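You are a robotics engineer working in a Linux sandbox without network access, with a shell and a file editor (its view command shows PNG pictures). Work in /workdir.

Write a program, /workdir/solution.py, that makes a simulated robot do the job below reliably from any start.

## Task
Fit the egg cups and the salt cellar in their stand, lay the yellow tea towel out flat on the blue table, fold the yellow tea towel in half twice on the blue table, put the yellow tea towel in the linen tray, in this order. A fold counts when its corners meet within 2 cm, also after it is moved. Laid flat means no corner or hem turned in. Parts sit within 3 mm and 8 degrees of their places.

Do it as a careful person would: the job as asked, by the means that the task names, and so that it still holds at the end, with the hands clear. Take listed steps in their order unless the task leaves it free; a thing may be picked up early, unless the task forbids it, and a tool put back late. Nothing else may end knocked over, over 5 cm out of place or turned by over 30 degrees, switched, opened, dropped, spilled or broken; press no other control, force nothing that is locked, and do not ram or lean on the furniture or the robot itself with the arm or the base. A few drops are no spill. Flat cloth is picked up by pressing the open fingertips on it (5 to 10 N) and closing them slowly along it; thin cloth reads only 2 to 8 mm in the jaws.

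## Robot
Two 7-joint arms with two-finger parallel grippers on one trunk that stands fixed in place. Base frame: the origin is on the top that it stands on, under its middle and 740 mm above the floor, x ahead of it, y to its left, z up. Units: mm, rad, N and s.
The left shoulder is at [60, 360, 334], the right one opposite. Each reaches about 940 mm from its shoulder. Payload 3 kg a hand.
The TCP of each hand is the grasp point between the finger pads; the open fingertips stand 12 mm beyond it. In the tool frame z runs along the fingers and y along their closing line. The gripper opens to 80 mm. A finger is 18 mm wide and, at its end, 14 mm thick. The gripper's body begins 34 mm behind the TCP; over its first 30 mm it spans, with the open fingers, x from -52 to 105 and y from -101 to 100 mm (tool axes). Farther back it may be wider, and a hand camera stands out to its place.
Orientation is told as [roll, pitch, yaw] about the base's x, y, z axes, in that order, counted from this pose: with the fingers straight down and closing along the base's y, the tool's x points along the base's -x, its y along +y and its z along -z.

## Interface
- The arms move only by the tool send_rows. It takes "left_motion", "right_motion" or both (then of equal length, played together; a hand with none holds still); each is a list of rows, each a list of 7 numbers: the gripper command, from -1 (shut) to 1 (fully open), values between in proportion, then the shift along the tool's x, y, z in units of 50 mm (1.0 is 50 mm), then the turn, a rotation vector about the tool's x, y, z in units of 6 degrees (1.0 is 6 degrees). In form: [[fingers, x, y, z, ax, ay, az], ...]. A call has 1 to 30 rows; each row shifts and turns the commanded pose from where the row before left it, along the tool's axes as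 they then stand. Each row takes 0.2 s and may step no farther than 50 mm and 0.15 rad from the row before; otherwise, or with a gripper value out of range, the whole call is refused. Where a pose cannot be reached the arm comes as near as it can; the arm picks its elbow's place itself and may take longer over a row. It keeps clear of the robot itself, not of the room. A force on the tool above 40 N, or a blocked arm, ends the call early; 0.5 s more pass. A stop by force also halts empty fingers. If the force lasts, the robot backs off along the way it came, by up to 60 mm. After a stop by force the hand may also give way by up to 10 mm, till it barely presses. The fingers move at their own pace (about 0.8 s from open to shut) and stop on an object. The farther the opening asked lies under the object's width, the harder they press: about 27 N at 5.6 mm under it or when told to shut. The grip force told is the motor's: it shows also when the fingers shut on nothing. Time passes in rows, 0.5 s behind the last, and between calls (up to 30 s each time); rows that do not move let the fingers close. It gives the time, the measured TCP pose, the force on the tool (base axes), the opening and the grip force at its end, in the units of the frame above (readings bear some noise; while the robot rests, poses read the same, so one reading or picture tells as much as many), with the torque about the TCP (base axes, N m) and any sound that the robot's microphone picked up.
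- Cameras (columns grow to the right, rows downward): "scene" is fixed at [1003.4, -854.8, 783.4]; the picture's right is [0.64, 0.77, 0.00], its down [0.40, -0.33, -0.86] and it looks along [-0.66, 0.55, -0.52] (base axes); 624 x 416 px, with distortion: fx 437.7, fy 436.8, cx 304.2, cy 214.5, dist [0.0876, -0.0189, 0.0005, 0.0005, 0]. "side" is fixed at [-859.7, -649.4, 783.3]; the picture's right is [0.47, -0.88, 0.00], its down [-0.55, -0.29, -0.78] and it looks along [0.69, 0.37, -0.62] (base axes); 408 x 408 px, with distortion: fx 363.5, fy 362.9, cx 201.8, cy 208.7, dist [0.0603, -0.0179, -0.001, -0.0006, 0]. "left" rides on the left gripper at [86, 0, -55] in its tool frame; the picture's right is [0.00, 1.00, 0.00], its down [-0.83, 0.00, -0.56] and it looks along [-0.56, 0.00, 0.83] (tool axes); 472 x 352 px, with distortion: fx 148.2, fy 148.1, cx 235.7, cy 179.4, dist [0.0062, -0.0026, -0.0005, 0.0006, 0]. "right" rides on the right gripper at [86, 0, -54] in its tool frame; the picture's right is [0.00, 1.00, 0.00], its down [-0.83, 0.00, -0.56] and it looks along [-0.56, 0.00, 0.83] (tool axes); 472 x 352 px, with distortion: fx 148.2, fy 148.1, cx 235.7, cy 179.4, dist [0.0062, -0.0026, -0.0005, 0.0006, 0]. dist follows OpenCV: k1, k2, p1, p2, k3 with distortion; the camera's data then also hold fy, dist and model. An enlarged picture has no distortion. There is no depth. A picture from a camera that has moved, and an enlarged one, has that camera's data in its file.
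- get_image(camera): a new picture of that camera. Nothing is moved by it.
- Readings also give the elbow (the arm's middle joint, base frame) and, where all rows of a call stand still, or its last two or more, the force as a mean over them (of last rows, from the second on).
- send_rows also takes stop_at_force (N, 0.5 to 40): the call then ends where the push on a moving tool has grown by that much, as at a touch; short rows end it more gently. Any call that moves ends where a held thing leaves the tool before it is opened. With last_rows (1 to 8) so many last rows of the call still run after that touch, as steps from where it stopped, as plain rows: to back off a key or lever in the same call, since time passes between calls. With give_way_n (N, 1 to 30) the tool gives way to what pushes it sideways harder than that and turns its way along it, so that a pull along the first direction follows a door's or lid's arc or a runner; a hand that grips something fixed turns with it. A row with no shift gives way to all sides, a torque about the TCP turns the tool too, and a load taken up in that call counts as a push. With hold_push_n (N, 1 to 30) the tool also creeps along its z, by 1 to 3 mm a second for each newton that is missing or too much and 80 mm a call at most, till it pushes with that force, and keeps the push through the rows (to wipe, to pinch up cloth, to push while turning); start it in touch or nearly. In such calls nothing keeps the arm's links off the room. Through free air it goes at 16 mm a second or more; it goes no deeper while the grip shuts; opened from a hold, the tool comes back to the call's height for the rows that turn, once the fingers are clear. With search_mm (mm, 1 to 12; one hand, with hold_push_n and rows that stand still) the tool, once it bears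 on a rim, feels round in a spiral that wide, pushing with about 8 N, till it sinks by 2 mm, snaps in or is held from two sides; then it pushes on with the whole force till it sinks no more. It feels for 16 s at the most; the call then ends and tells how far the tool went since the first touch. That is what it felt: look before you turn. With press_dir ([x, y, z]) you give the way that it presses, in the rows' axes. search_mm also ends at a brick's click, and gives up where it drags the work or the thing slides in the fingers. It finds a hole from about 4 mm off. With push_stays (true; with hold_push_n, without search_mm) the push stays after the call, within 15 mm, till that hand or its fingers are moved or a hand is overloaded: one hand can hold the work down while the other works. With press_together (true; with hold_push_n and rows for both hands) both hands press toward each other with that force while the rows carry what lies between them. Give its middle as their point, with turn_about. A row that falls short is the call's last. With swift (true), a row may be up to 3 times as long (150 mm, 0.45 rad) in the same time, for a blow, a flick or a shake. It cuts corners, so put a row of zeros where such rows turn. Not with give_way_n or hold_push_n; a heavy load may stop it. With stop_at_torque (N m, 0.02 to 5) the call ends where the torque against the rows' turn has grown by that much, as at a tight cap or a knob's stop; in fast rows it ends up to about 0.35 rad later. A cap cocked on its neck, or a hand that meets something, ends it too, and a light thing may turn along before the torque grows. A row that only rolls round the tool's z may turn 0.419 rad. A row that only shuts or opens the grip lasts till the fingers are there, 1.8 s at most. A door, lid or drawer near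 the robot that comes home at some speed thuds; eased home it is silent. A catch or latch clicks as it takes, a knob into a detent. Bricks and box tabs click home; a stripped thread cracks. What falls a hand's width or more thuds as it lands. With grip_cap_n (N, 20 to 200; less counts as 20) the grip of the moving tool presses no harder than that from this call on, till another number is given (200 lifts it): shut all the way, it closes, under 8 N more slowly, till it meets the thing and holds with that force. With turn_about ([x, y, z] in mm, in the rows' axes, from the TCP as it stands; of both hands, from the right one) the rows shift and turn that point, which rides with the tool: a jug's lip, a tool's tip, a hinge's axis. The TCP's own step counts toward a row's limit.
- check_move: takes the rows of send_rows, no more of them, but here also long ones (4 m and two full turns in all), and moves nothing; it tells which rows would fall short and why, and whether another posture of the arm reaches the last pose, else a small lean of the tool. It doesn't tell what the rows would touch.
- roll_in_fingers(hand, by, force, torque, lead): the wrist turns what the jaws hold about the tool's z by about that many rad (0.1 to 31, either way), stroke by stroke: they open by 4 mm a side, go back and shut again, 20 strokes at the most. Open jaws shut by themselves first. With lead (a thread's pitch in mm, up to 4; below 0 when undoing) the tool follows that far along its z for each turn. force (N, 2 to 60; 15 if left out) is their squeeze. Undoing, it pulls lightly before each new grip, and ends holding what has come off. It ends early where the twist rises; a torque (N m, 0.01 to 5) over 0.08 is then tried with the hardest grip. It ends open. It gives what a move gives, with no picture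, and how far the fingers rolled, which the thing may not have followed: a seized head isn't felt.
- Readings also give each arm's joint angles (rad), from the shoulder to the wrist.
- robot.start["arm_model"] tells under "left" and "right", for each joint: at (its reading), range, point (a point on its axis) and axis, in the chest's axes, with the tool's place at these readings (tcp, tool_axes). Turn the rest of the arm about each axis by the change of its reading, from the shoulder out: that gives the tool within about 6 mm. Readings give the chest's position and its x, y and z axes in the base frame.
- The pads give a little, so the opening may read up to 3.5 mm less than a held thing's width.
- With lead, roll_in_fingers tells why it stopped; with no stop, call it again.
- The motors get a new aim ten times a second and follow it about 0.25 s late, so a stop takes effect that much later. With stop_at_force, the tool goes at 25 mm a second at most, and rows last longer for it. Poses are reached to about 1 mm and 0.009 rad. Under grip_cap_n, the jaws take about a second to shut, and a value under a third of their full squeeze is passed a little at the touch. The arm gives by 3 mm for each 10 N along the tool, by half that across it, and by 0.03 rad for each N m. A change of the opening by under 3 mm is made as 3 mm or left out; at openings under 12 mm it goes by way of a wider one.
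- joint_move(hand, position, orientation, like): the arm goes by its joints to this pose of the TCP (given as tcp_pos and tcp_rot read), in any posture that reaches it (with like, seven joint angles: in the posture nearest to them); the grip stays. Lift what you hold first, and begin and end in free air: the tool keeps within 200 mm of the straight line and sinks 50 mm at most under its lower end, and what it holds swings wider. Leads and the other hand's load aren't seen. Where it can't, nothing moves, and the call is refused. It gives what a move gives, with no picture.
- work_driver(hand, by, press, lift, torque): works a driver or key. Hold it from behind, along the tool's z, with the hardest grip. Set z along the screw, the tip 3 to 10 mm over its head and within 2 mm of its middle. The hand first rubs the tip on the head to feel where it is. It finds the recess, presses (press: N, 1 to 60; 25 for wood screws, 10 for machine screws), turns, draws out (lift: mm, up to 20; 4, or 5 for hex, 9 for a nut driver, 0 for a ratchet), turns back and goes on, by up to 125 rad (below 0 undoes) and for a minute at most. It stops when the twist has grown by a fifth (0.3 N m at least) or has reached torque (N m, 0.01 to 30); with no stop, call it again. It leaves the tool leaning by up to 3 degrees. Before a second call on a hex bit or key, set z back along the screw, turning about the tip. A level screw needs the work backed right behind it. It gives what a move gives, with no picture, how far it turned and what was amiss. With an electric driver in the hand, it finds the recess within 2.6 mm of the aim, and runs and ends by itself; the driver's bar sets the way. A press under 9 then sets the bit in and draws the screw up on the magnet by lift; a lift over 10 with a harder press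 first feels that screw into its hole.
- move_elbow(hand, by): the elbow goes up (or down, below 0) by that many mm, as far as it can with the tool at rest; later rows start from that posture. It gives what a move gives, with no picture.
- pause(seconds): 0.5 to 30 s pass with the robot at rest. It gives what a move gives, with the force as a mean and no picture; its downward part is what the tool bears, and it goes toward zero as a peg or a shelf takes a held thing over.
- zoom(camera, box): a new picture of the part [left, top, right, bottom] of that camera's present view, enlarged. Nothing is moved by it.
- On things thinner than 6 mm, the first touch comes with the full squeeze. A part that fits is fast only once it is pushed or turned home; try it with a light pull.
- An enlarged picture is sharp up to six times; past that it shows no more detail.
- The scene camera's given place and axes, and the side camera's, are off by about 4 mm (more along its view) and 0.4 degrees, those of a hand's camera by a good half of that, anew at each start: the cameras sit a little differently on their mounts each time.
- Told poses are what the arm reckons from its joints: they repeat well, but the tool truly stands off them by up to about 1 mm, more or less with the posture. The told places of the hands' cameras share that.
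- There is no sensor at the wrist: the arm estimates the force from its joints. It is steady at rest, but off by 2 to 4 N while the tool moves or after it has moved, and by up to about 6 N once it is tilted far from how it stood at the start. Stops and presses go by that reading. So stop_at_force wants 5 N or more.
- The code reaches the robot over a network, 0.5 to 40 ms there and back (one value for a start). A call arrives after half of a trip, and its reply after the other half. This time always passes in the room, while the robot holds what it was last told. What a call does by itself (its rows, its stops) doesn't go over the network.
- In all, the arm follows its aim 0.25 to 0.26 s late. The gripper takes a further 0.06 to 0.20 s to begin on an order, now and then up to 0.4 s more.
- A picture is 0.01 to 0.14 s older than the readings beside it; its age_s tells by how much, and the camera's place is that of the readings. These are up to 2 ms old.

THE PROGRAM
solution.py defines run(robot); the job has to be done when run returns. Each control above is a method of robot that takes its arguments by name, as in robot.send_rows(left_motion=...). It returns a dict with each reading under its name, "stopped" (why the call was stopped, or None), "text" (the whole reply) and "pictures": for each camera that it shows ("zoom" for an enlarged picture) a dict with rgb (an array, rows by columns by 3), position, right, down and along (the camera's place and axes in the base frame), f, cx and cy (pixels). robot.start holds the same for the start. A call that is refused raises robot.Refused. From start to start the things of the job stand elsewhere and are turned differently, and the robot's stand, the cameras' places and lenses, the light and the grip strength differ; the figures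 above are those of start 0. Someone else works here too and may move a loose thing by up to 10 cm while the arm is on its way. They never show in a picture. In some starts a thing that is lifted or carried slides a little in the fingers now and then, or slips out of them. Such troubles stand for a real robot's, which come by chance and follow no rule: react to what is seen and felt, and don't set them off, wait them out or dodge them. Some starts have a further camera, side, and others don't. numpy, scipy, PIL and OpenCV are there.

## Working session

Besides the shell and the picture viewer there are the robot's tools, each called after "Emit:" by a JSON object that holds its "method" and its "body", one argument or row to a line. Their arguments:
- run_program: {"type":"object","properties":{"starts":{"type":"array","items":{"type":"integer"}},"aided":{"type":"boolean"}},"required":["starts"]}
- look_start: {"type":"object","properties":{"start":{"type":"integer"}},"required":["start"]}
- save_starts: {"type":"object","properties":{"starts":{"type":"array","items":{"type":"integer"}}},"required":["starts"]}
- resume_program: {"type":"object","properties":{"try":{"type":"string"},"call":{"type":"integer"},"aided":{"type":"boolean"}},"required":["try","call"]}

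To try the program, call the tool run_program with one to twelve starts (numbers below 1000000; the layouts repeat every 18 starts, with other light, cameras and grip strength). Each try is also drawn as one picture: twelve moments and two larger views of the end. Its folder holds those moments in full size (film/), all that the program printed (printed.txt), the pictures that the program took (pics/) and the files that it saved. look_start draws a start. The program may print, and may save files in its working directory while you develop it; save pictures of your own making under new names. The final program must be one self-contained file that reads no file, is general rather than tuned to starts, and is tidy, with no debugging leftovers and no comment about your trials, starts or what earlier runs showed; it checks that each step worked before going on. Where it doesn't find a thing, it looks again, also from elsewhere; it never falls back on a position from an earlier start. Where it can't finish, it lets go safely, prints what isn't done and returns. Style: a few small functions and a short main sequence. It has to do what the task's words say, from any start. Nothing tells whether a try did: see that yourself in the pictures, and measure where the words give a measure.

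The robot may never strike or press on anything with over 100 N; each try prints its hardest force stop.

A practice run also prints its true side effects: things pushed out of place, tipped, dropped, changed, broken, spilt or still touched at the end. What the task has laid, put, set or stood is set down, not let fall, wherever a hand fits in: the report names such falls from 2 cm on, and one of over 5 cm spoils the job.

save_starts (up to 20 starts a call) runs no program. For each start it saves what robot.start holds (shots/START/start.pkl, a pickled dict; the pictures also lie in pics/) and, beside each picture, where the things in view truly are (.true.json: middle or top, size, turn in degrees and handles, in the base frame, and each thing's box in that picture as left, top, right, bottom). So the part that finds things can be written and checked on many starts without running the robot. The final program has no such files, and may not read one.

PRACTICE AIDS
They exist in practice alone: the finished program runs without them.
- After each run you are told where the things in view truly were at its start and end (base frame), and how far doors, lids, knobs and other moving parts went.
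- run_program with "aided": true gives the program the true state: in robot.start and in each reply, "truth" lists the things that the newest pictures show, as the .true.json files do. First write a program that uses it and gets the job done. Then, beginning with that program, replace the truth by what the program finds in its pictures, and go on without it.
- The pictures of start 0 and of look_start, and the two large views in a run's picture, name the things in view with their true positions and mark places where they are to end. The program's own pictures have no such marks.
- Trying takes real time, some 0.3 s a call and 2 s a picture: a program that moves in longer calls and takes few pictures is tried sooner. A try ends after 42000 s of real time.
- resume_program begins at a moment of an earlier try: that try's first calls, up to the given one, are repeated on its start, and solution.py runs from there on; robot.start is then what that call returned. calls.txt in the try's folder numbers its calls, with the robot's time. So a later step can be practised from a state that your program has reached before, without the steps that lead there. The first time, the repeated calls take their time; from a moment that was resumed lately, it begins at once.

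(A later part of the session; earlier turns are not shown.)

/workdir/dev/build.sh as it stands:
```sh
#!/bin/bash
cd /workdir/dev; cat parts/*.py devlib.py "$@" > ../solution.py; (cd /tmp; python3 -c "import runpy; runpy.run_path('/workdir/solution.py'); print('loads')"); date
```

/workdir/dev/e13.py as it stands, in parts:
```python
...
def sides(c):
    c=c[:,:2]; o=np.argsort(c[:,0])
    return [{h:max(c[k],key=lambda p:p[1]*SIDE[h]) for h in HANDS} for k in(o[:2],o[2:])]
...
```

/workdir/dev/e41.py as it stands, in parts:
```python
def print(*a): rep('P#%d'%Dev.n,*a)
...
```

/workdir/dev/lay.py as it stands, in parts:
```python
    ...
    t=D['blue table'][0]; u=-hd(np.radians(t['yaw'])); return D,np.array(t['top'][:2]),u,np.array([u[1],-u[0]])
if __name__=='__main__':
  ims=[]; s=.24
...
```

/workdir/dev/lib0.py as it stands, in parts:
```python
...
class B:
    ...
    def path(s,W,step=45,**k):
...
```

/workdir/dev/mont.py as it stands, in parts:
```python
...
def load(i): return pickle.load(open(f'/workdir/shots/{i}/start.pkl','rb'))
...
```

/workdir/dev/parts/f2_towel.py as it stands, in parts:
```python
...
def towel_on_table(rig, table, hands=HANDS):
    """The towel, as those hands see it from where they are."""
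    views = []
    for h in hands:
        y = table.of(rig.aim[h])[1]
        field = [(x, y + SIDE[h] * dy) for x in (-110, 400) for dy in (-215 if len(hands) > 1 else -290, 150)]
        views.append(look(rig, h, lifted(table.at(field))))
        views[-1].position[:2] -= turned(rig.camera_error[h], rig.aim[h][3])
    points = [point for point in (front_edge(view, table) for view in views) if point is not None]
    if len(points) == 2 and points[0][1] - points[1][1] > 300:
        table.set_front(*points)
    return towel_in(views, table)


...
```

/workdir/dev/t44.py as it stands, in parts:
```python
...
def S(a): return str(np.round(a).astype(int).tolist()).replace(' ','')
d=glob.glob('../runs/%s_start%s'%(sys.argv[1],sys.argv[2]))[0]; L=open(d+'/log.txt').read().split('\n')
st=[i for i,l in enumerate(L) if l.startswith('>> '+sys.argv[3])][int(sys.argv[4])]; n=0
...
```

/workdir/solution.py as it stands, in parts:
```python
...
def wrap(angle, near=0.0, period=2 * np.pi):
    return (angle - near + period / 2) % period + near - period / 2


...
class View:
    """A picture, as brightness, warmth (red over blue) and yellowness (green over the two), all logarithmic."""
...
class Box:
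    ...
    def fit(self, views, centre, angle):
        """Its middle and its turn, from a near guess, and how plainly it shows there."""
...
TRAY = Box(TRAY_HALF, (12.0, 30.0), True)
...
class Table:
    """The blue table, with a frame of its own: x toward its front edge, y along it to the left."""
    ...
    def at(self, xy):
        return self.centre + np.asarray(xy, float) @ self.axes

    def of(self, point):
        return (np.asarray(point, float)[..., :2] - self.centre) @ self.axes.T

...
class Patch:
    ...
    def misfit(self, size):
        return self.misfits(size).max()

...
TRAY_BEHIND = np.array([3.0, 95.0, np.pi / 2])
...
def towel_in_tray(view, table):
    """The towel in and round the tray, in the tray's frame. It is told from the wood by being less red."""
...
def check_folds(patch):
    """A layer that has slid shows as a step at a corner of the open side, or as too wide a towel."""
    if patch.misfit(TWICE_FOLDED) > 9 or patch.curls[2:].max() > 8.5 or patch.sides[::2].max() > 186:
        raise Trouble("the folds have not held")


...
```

View /workdir/runs/096_start273/film.png

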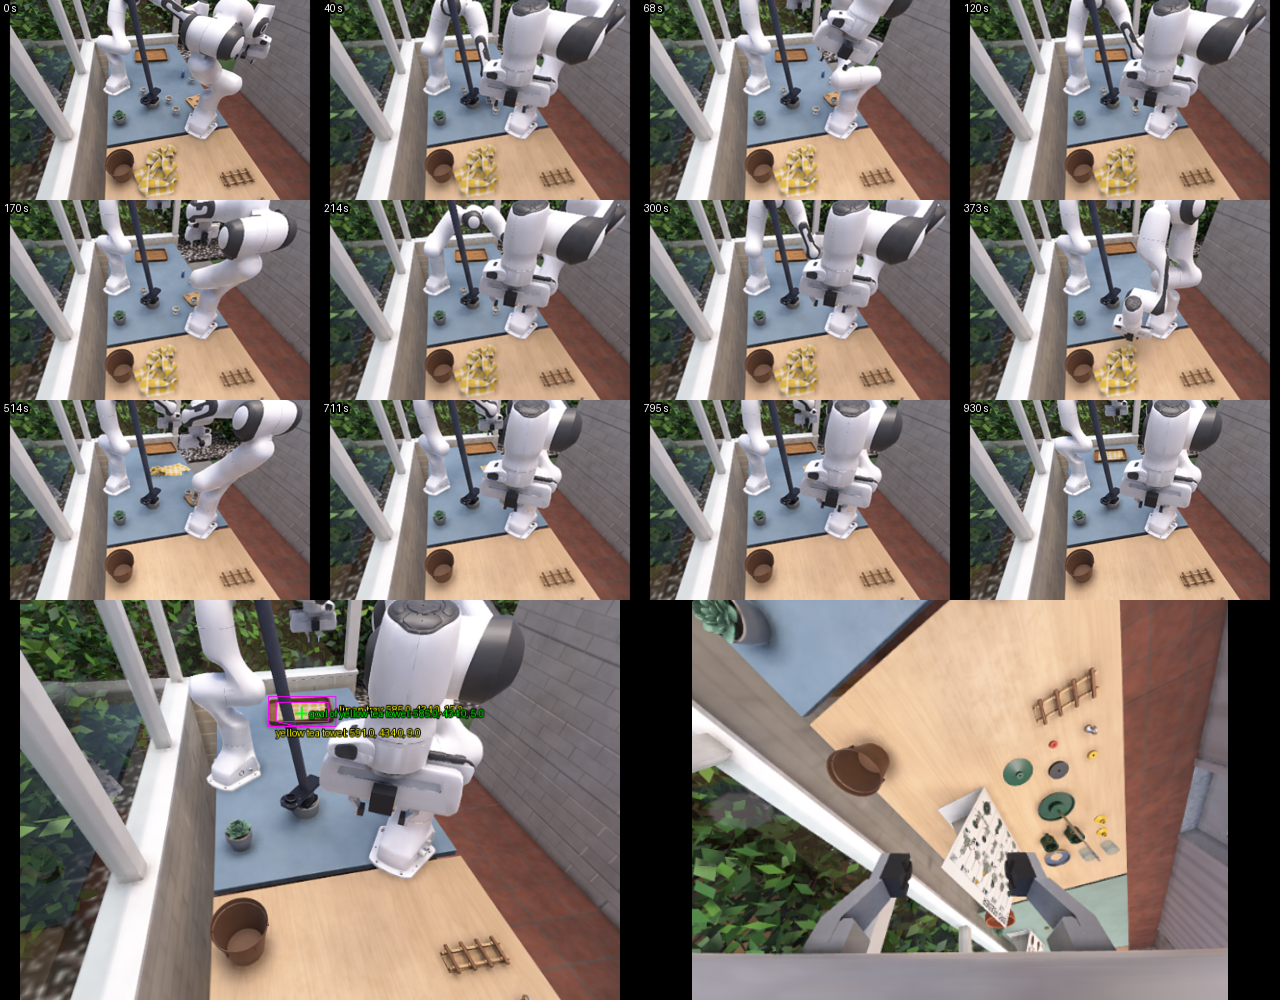

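```bash
cd /workdir/dev; cat ../runs/096_start273/pics/633_zoom.json | head -c 700; echo; ls ../runs/096_start273/pics | grep png | tail -30 | tr '\n' ' '; cat > t112.py <<'EOF'
import sys,glob,json,os,numpy as np,cv2
def frame(s):
    l=s%18
    if l in(2,4,6,8,11,13,16,17): return np.array([210.,-100]),0.
    return (np.array([290.,134]) if l in(0,5,7,15) else np.array([290.,205])),-np.pi/4
def cam(f):
    j=json.load(open(f[:-4]+'.json')); j=j.get('camera',j) if isinstance(j.get('camera'),dict) else j; return j
def top(fs,s,lo,hi,step,z=3.):
    c,a=frame(s); ax=np.array([[np.cos(a),np.sin(a)],[-np.sin(a),np.cos(a)]])
    g=np.dstack(np.meshgrid(np.arange(hi[0],lo[0],-step),np.arange(hi[1],lo[1],-step),indexing='ij')); P=np.dstack([c+g@ax,np.full(g.shape[:2],z)])
    tot=0;W=1e-12
    for f in fs:
        j=cam(f); im=cv2.imread(f); d=P-j['position']; zz=d@j['along']; u=j['f']*(d@j['right'])/zz+j['cx']; v=j['f']*(d@j['down'])/zz+j['cy']
        ok=(u>=0)&(u<im.shape[1]-1)&(v>=0)&(v<im.shape[0]-1)&(zz>0); w=ok*(-d[...,2]/np.linalg.norm(d,axis=-1))**30
        tot=tot+w[...,None]*cv2.remap(im,u.astype('f4'),v.astype('f4'),cv2.INTER_CUBIC); W=W+w
    return (tot/W[...,None]).astype('u1')
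def pairs(d):
    fs=sorted(glob.glob(d+'/pics/*_zoom.png'),key=lambda f:int(os.path.basename(f).split('_')[0])); n=[int(os.path.basename(f).split('_')[0]) for f in fs]
    return [(fs[i],fs[i+1]) for i in range(len(fs)-1) if n[i+1]==n[i]+1 and cam(fs[i])['position'][2]<450 and np.linalg.norm(np.subtract(cam(fs[i])['position'],cam(fs[i+1])['position']))>80],fs
if __name__=='__main__':
    rows=[]
    for s in map(int,sys.argv[2:]):
        P,fs=pairs('../runs/%s_start%d'%(sys.argv[1],s))
        r=np.hstack([top(P[-4],s,(-30,-200),(420,400),1.25)]+[top(p,s,(-30,-190),(420,290),1.25) for p in P[-3:-2]]+[top(P[-2],s,(-30,-60),(420,290),1.25)])
        cv2.putText(r,str(s),(5,20),0,.6,(0,0,255),2); rows.append(r)
    cv2.imwrite('v.png',np.vstack(rows))
EOF
python3 t112.py 096 272 273 274 275
```

```text
{"position": [695.0, 446.3, 404.6], "right": [0.7076, -0.7066, 0.004], "down": [-0.5859, -0.5835, 0.5623], "along": [-0.395, -0.4002, -0.8269], "f": 228.0, "cx": 281.3, "cy": 277.3, "age_s": 0.042}
382_zoom.png 400_zoom.png 419_zoom.png 439_zoom.png 440_zoom.png 447_zoom.png 469_left.png 470_right.png 476_zoom.png 477_zoom.png 484_zoom.png 485_zoom.png 486_zoom.png 487_zoom.png 489_zoom.png 490_zoom.png 492_zoom.png 493_zoom.png 516_zoom.png 517_zoom.png 556_zoom.png 557_zoom.png 571_zoom.png 581_zoom.png 585_zoom.png 586_zoom.png 620_zoom.png 622_zoom.png 631_zoom.png 633_zoom.png 
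```

View /workdir/dev/v.png

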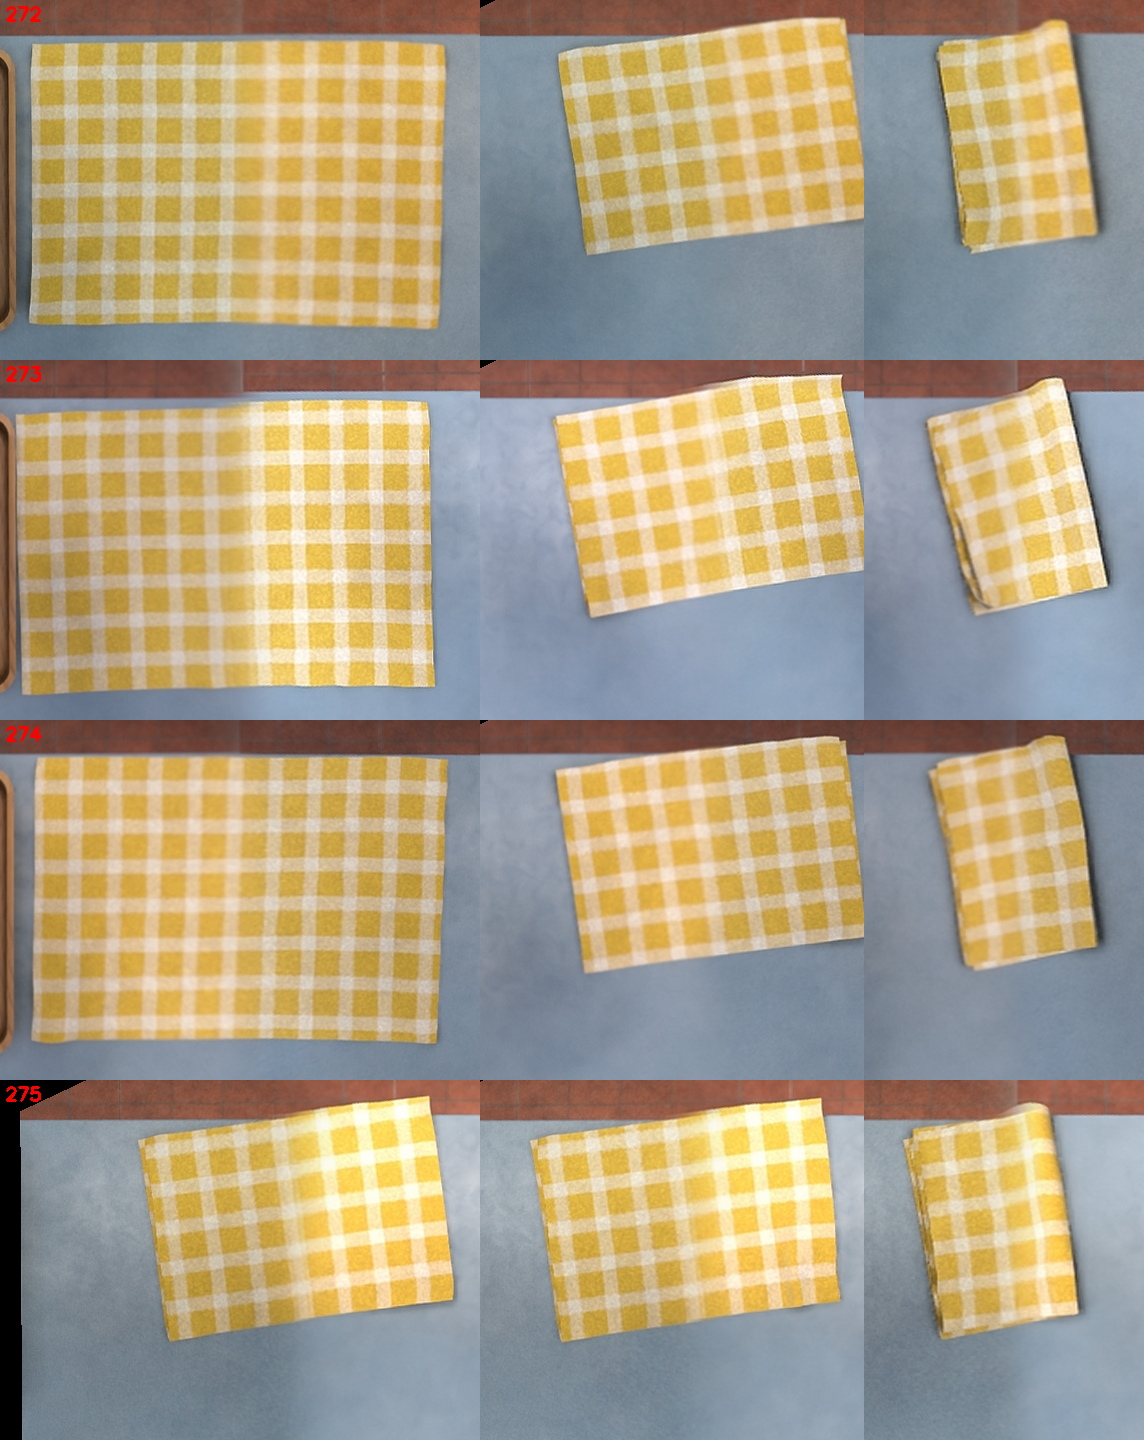

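```bash
cd /workdir/dev; cat > t113.py <<'EOF'
from t112 import *
def area(p,s):
    im=top(p,s,(-30,-200),(374,380),4.).astype(float); return ((im[...,2]>im[...,0]*1.35)&(im[...,1]>im[...,0]*1.25)).mean()
rows=[]
for s in map(int,sys.argv[2:]):
    P,fs=pairs('../runs/%s_start%d'%(sys.argv[1],s)); P=P[-9:]; A=np.array([area(p,s) for p in P]); A/=A.max()
    f=np.where(A>.8)[0][-1]; two=[k for k in range(f+2,len(P)) if A[k]<.36][0]
    r=np.hstack([top(P[f],s,(-30,-200),(420,400),1.8),top(P[f+1],s,(-30,-220),(420,290),1.8),top(P[two],s,(-30,-60),(420,290),1.8)])
    cv2.putText(r,str(s),(5,20),0,.6,(0,0,255),2); rows.append(r)
if len(rows)%2: rows.append(0*rows[0])
cv2.imwrite('v.png',np.vstack([np.hstack(rows[i:i+2]) for i in range(0,len(rows),2)]))
EOF
python3 t113.py 096 275 276 277 278 279 280 281 282 283; python3 - <<'EOF'
import cv2,numpy as np
v=cv2.imread('/workdir/dev/v.png'); im=cv2.imread('/workdir/runs/096_start273/pics/470_right.png'); im2=cv2.imread('/workdir/runs/096_start273/pics/493_zoom.png')
v[-250:,-700:-365]=cv2.resize(im,(335,250)); v[-250:,-335:]=cv2.resize(im2,(335,250)); cv2.imwrite('/workdir/dev/v.png',v)
EOF
```

```text
(no output)
```

View /workdir/dev/v.png

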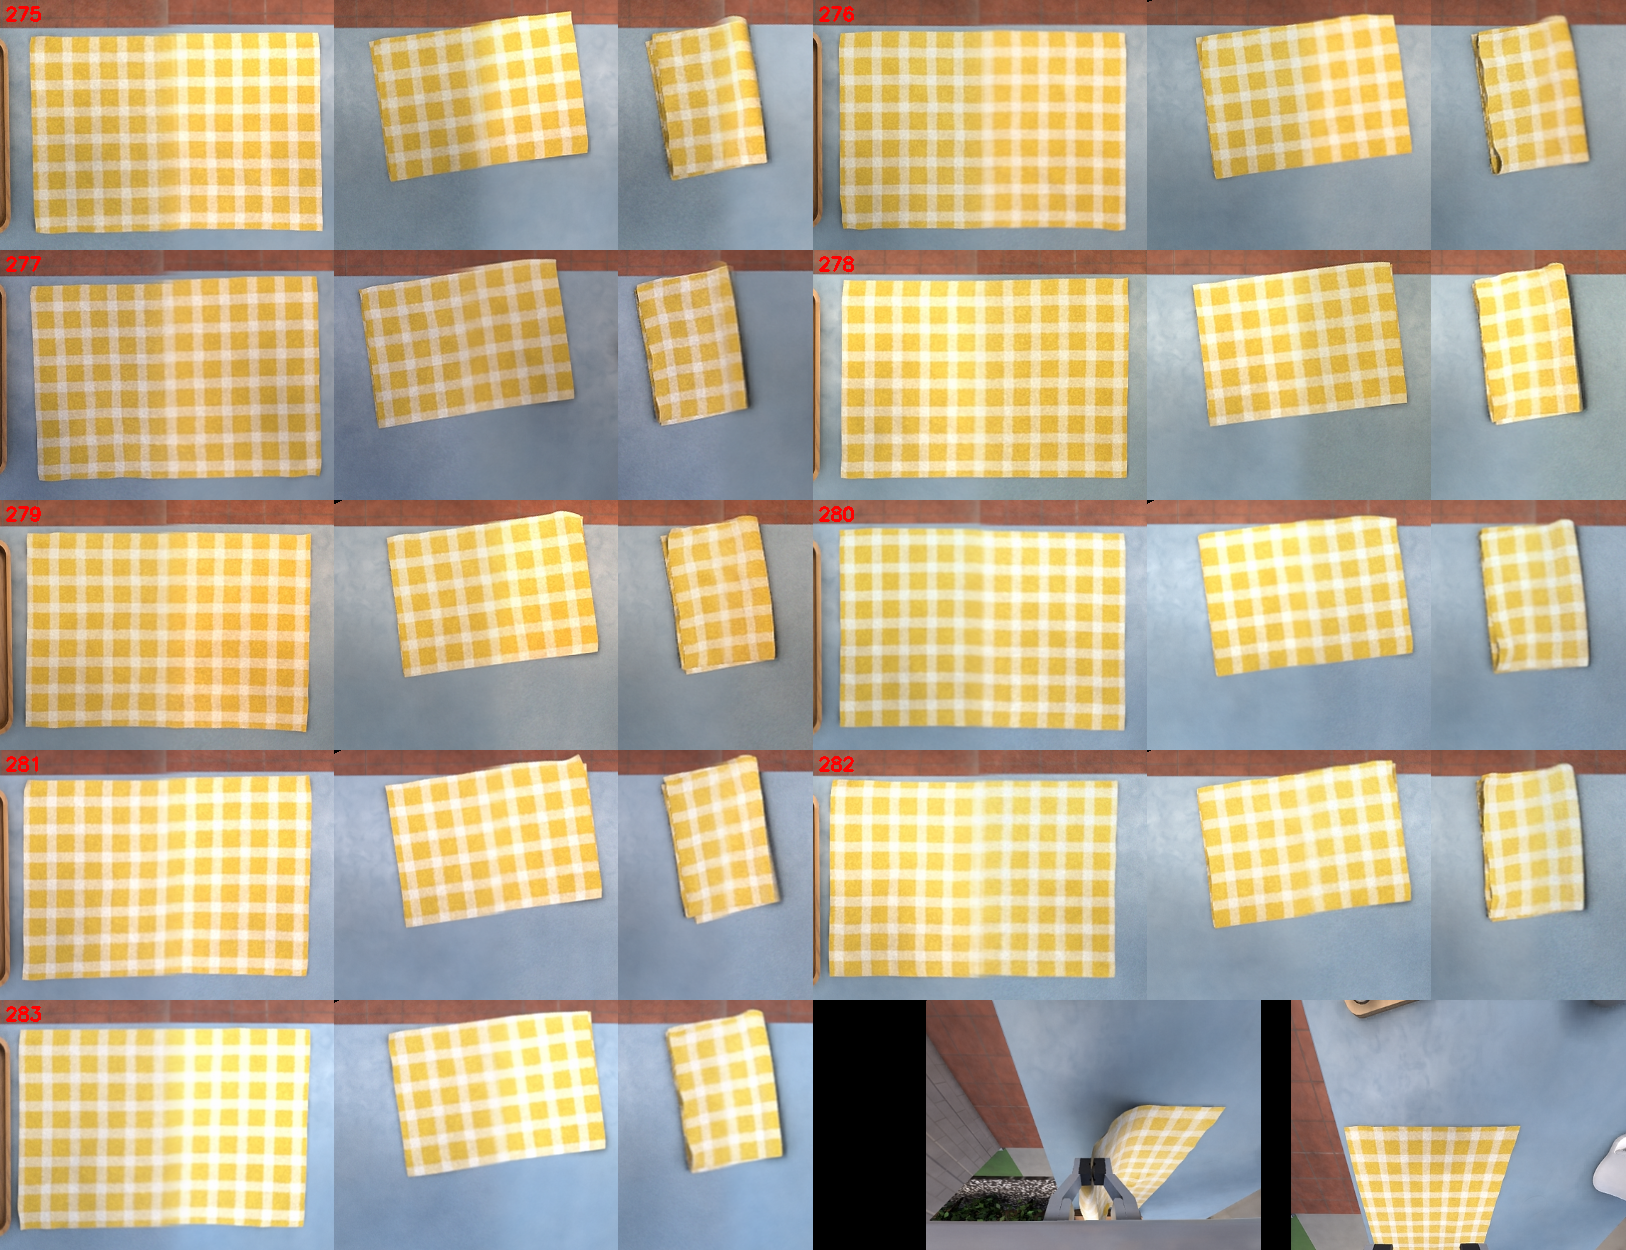

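```bash
cd /workdir/dev; cat > t114.py <<'EOF'
from t112 import *
import importlib.util
sp=importlib.util.spec_from_file_location('sol','../solution.py'); S=importlib.util.module_from_spec(sp); sys.modules['sol']=S; sp.loader.exec_module(S)
S.View.hiding=lambda self,st,h: np.zeros(self.size[::-1],'f4')
def view(f): j=cam(f); j['rgb']=cv2.imread(f)[:,:,::-1]; return S.View(j,None)
def num(f): return int(os.path.basename(f).split('_')[0])
tiles=[]
for s in map(int,sys.argv[2:]):
    P,fs=pairs('../runs/%s_start%d'%(sys.argv[1],s)); T=S.Table(*frame(s)); paired={f for p in P for f in p}; last=-9
    for i,f in enumerate(fs):
        j=cam(f); q=T.of(np.array(j['position']))
        if f in paired or not i or fs[i-1] not in paired or abs(j['position'][2]-405)>8 or q[1]>220 or num(f)-num(fs[i-1])<25: continue
        v=view(f); c,a,pl=S.TRAY.fit([v],T.at(S.TRAY_BEHIND[:2]),S.TRAY_BEHIND[2]+T.angle); T.tray=T.of(c),S.wrap(a-T.angle,.7,np.pi)
        try: p=S.towel_in_tray(v,T)
        except S.Trouble: continue
        try: S.check_folds(p); ok='ok'
        except S.Trouble: ok='REDO'
        print(s,num(f),'%.2f'%pl,ok,'m%.1f'%p.misfit(S.TWICE_FOLDED),p.curls.round(1),p.sides.round())
        r=top([f],s,(-125,-75),(135,265),1.1,10.); cv2.putText(r,'%d %s'%(s,ok),(5,20),0,.6,(0,0,255),2); tiles.append(r)
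while len(tiles)%5: tiles.append(0*tiles[0])
cv2.imwrite('v.png',np.vstack([np.hstack(tiles[i:i+5]) for i in range(0,len(tiles),5)]))
EOF
python3 t114.py 096 272 273 274 275 276 277 278 279 280 281 282 283 && python3 - <<'EOF'
import cv2,numpy as np
v=cv2.imread('/workdir/dev/v.png'); im=cv2.imread('/workdir/runs/096_start273/pics/585_zoom.png'); im2=cv2.imread('/workdir/runs/096_start273/pics/516_zoom.png')
v[-230:,-620:-310]=cv2.resize(im,(310,230)); v[-230:,-310:]=cv2.resize(im2,(310,230)); cv2.imwrite('/workdir/dev/v.png',v)
EOF
```

```text
272 422 0.88 ok m1.8 [1.4 4.4 2.4 3.7] [181. 253. 178. 257.]
273 620 0.90 ok m5.4 [ 2.  15.2  2.7  3.3] [184. 249. 172. 252.]
274 426 0.87 ok m3.0 [2.9 3.7 4.  1.7] [184. 257. 180. 259.]
275 533 0.89 REDO m6.7 [ 2.   8.2 14.6  4. ] [181. 256. 186. 266.]
275 885 0.90 ok m2.5 [1.5 6.8 7.3 1.4] [178. 255. 178. 259.]
276 730 0.90 ok m1.8 [2.6 5.6 7.3 6.4] [179. 256. 179. 258.]
277 572 0.91 ok m2.8 [0.7 4.4 5.5 2.1] [178. 253. 175. 257.]
278 404 0.88 ok m2.5 [1.1 2.3 4.  0.9] [181. 255. 179. 260.]
279 503 0.91 REDO m6.3 [ 4.9  2.6 10.2  6.4] [190. 250. 179. 257.]
279 825 0.91 REDO m5.8 [ 2.6 10.1  9.2  6. ] [178. 246. 179. 257.]
279 1333 0.93 ok m1.7 [0.6 4.3 4.1 2.3] [179. 253. 179. 255.]
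280 551 0.87 REDO m7.2 [ 3.3  4.2  1.2 11. ] [193. 257. 184. 260.]
280 900 0.86 ok m3.4 [2.  1.3 1.5 8.2] [181. 259. 180. 262.]
281 413 0.87 ok m4.1 [5.8 2.2 2.4 3.9] [186. 258. 183. 261.]
282 525 0.90 REDO m7.2 [ 2.5  9.8 15.2  7.1] [181. 257. 186. 267.]
282 853 0.89 ok m2.6 [1.9 3.8 4.8 3.3] [177. 256. 175. 257.]
283 443 0.80 ok m4.2 [5.1 2.7 0.9 4.4] [185. 260. 181. 262.]
```

View /workdir/dev/v.png

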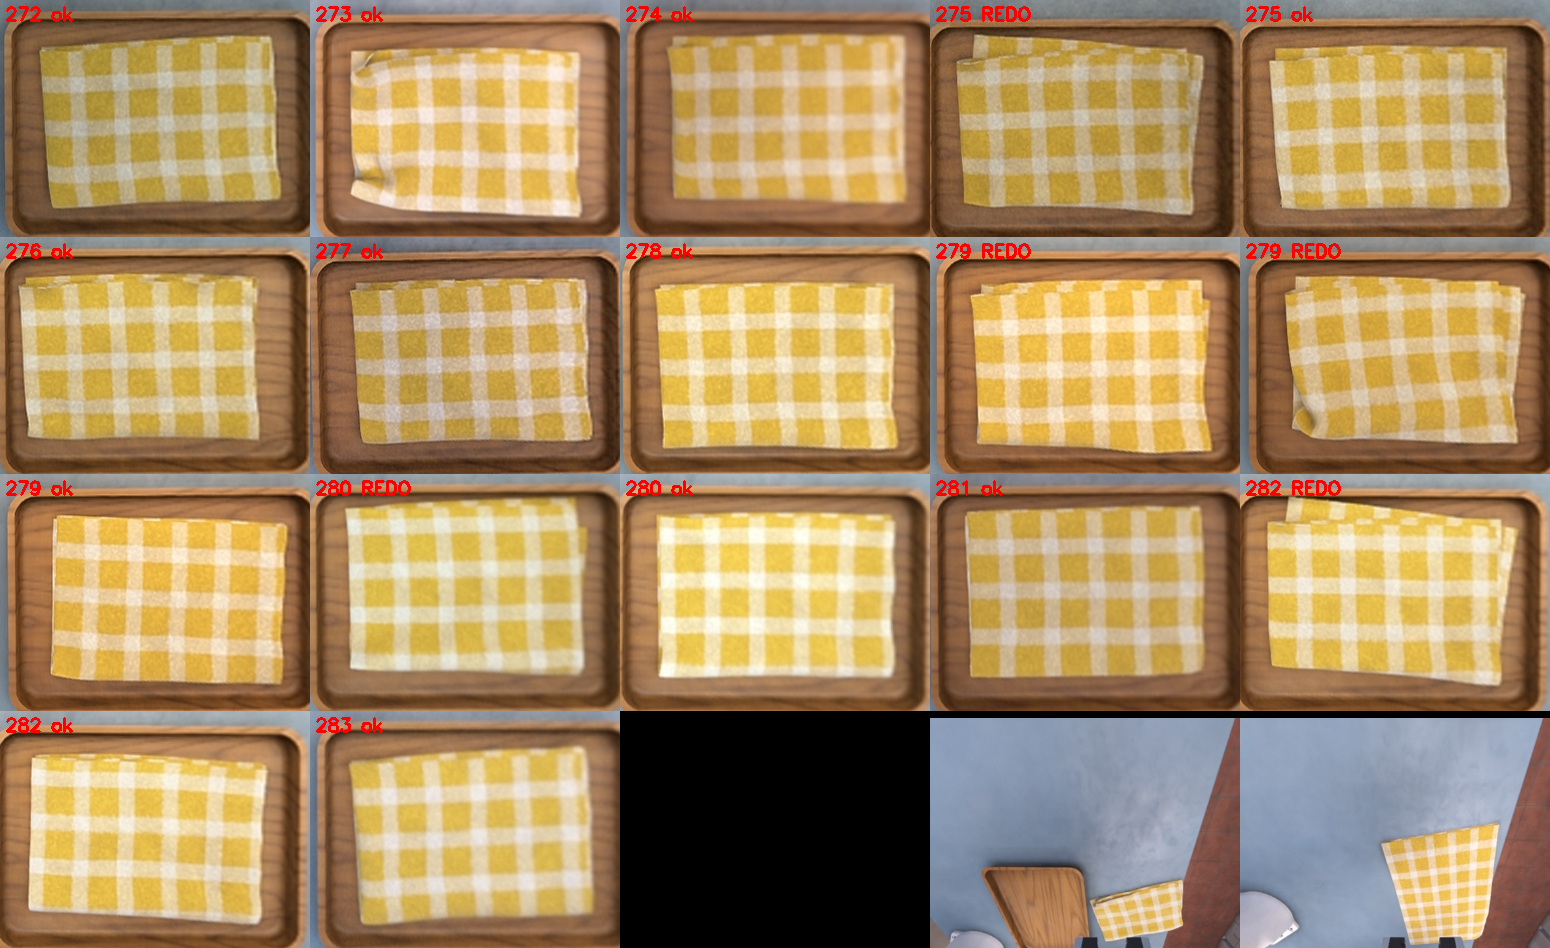

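```bash
cd /workdir/dev; cat > t115.py <<'EOF'
from t112 import *
d='../runs/%s_start%s'%tuple(sys.argv[1:3]); P=np.r_[list(map(float,sys.argv[3:5])),35.]; T=[]
for f in sorted(glob.glob(d+'/pics/*.png'),key=lambda f:int(os.path.basename(f).split('_')[0])):
    if not os.path.exists(f[:-4]+'.json'): continue
    j=cam(f); im=cv2.imread(f); q=P-j['position']; z=q@j['along']; u=j['f']*(q@j['right'])/z+j['cx']; v=j['f']*(q@j['down'])/z+j['cy']; r=j['f']*130/z
    if z>0 and r*.4<u<im.shape[1]-r*.4 and r*.4<v<im.shape[0]-r*.4:
        t=cv2.resize(cv2.getRectSubPix(im,(int(2*r),int(2*r)),(u,v)),(260,260),interpolation=cv2.INTER_CUBIC); cv2.putText(t,os.path.basename(f),(5,20),0,.6,(0,0,255),2); T.append(t)
cv2.imwrite('v.png',np.hstack(T[-4:]))
EOF
python3 t115.py 096 273 219 -231 && echo ok
```

```text
ok
```

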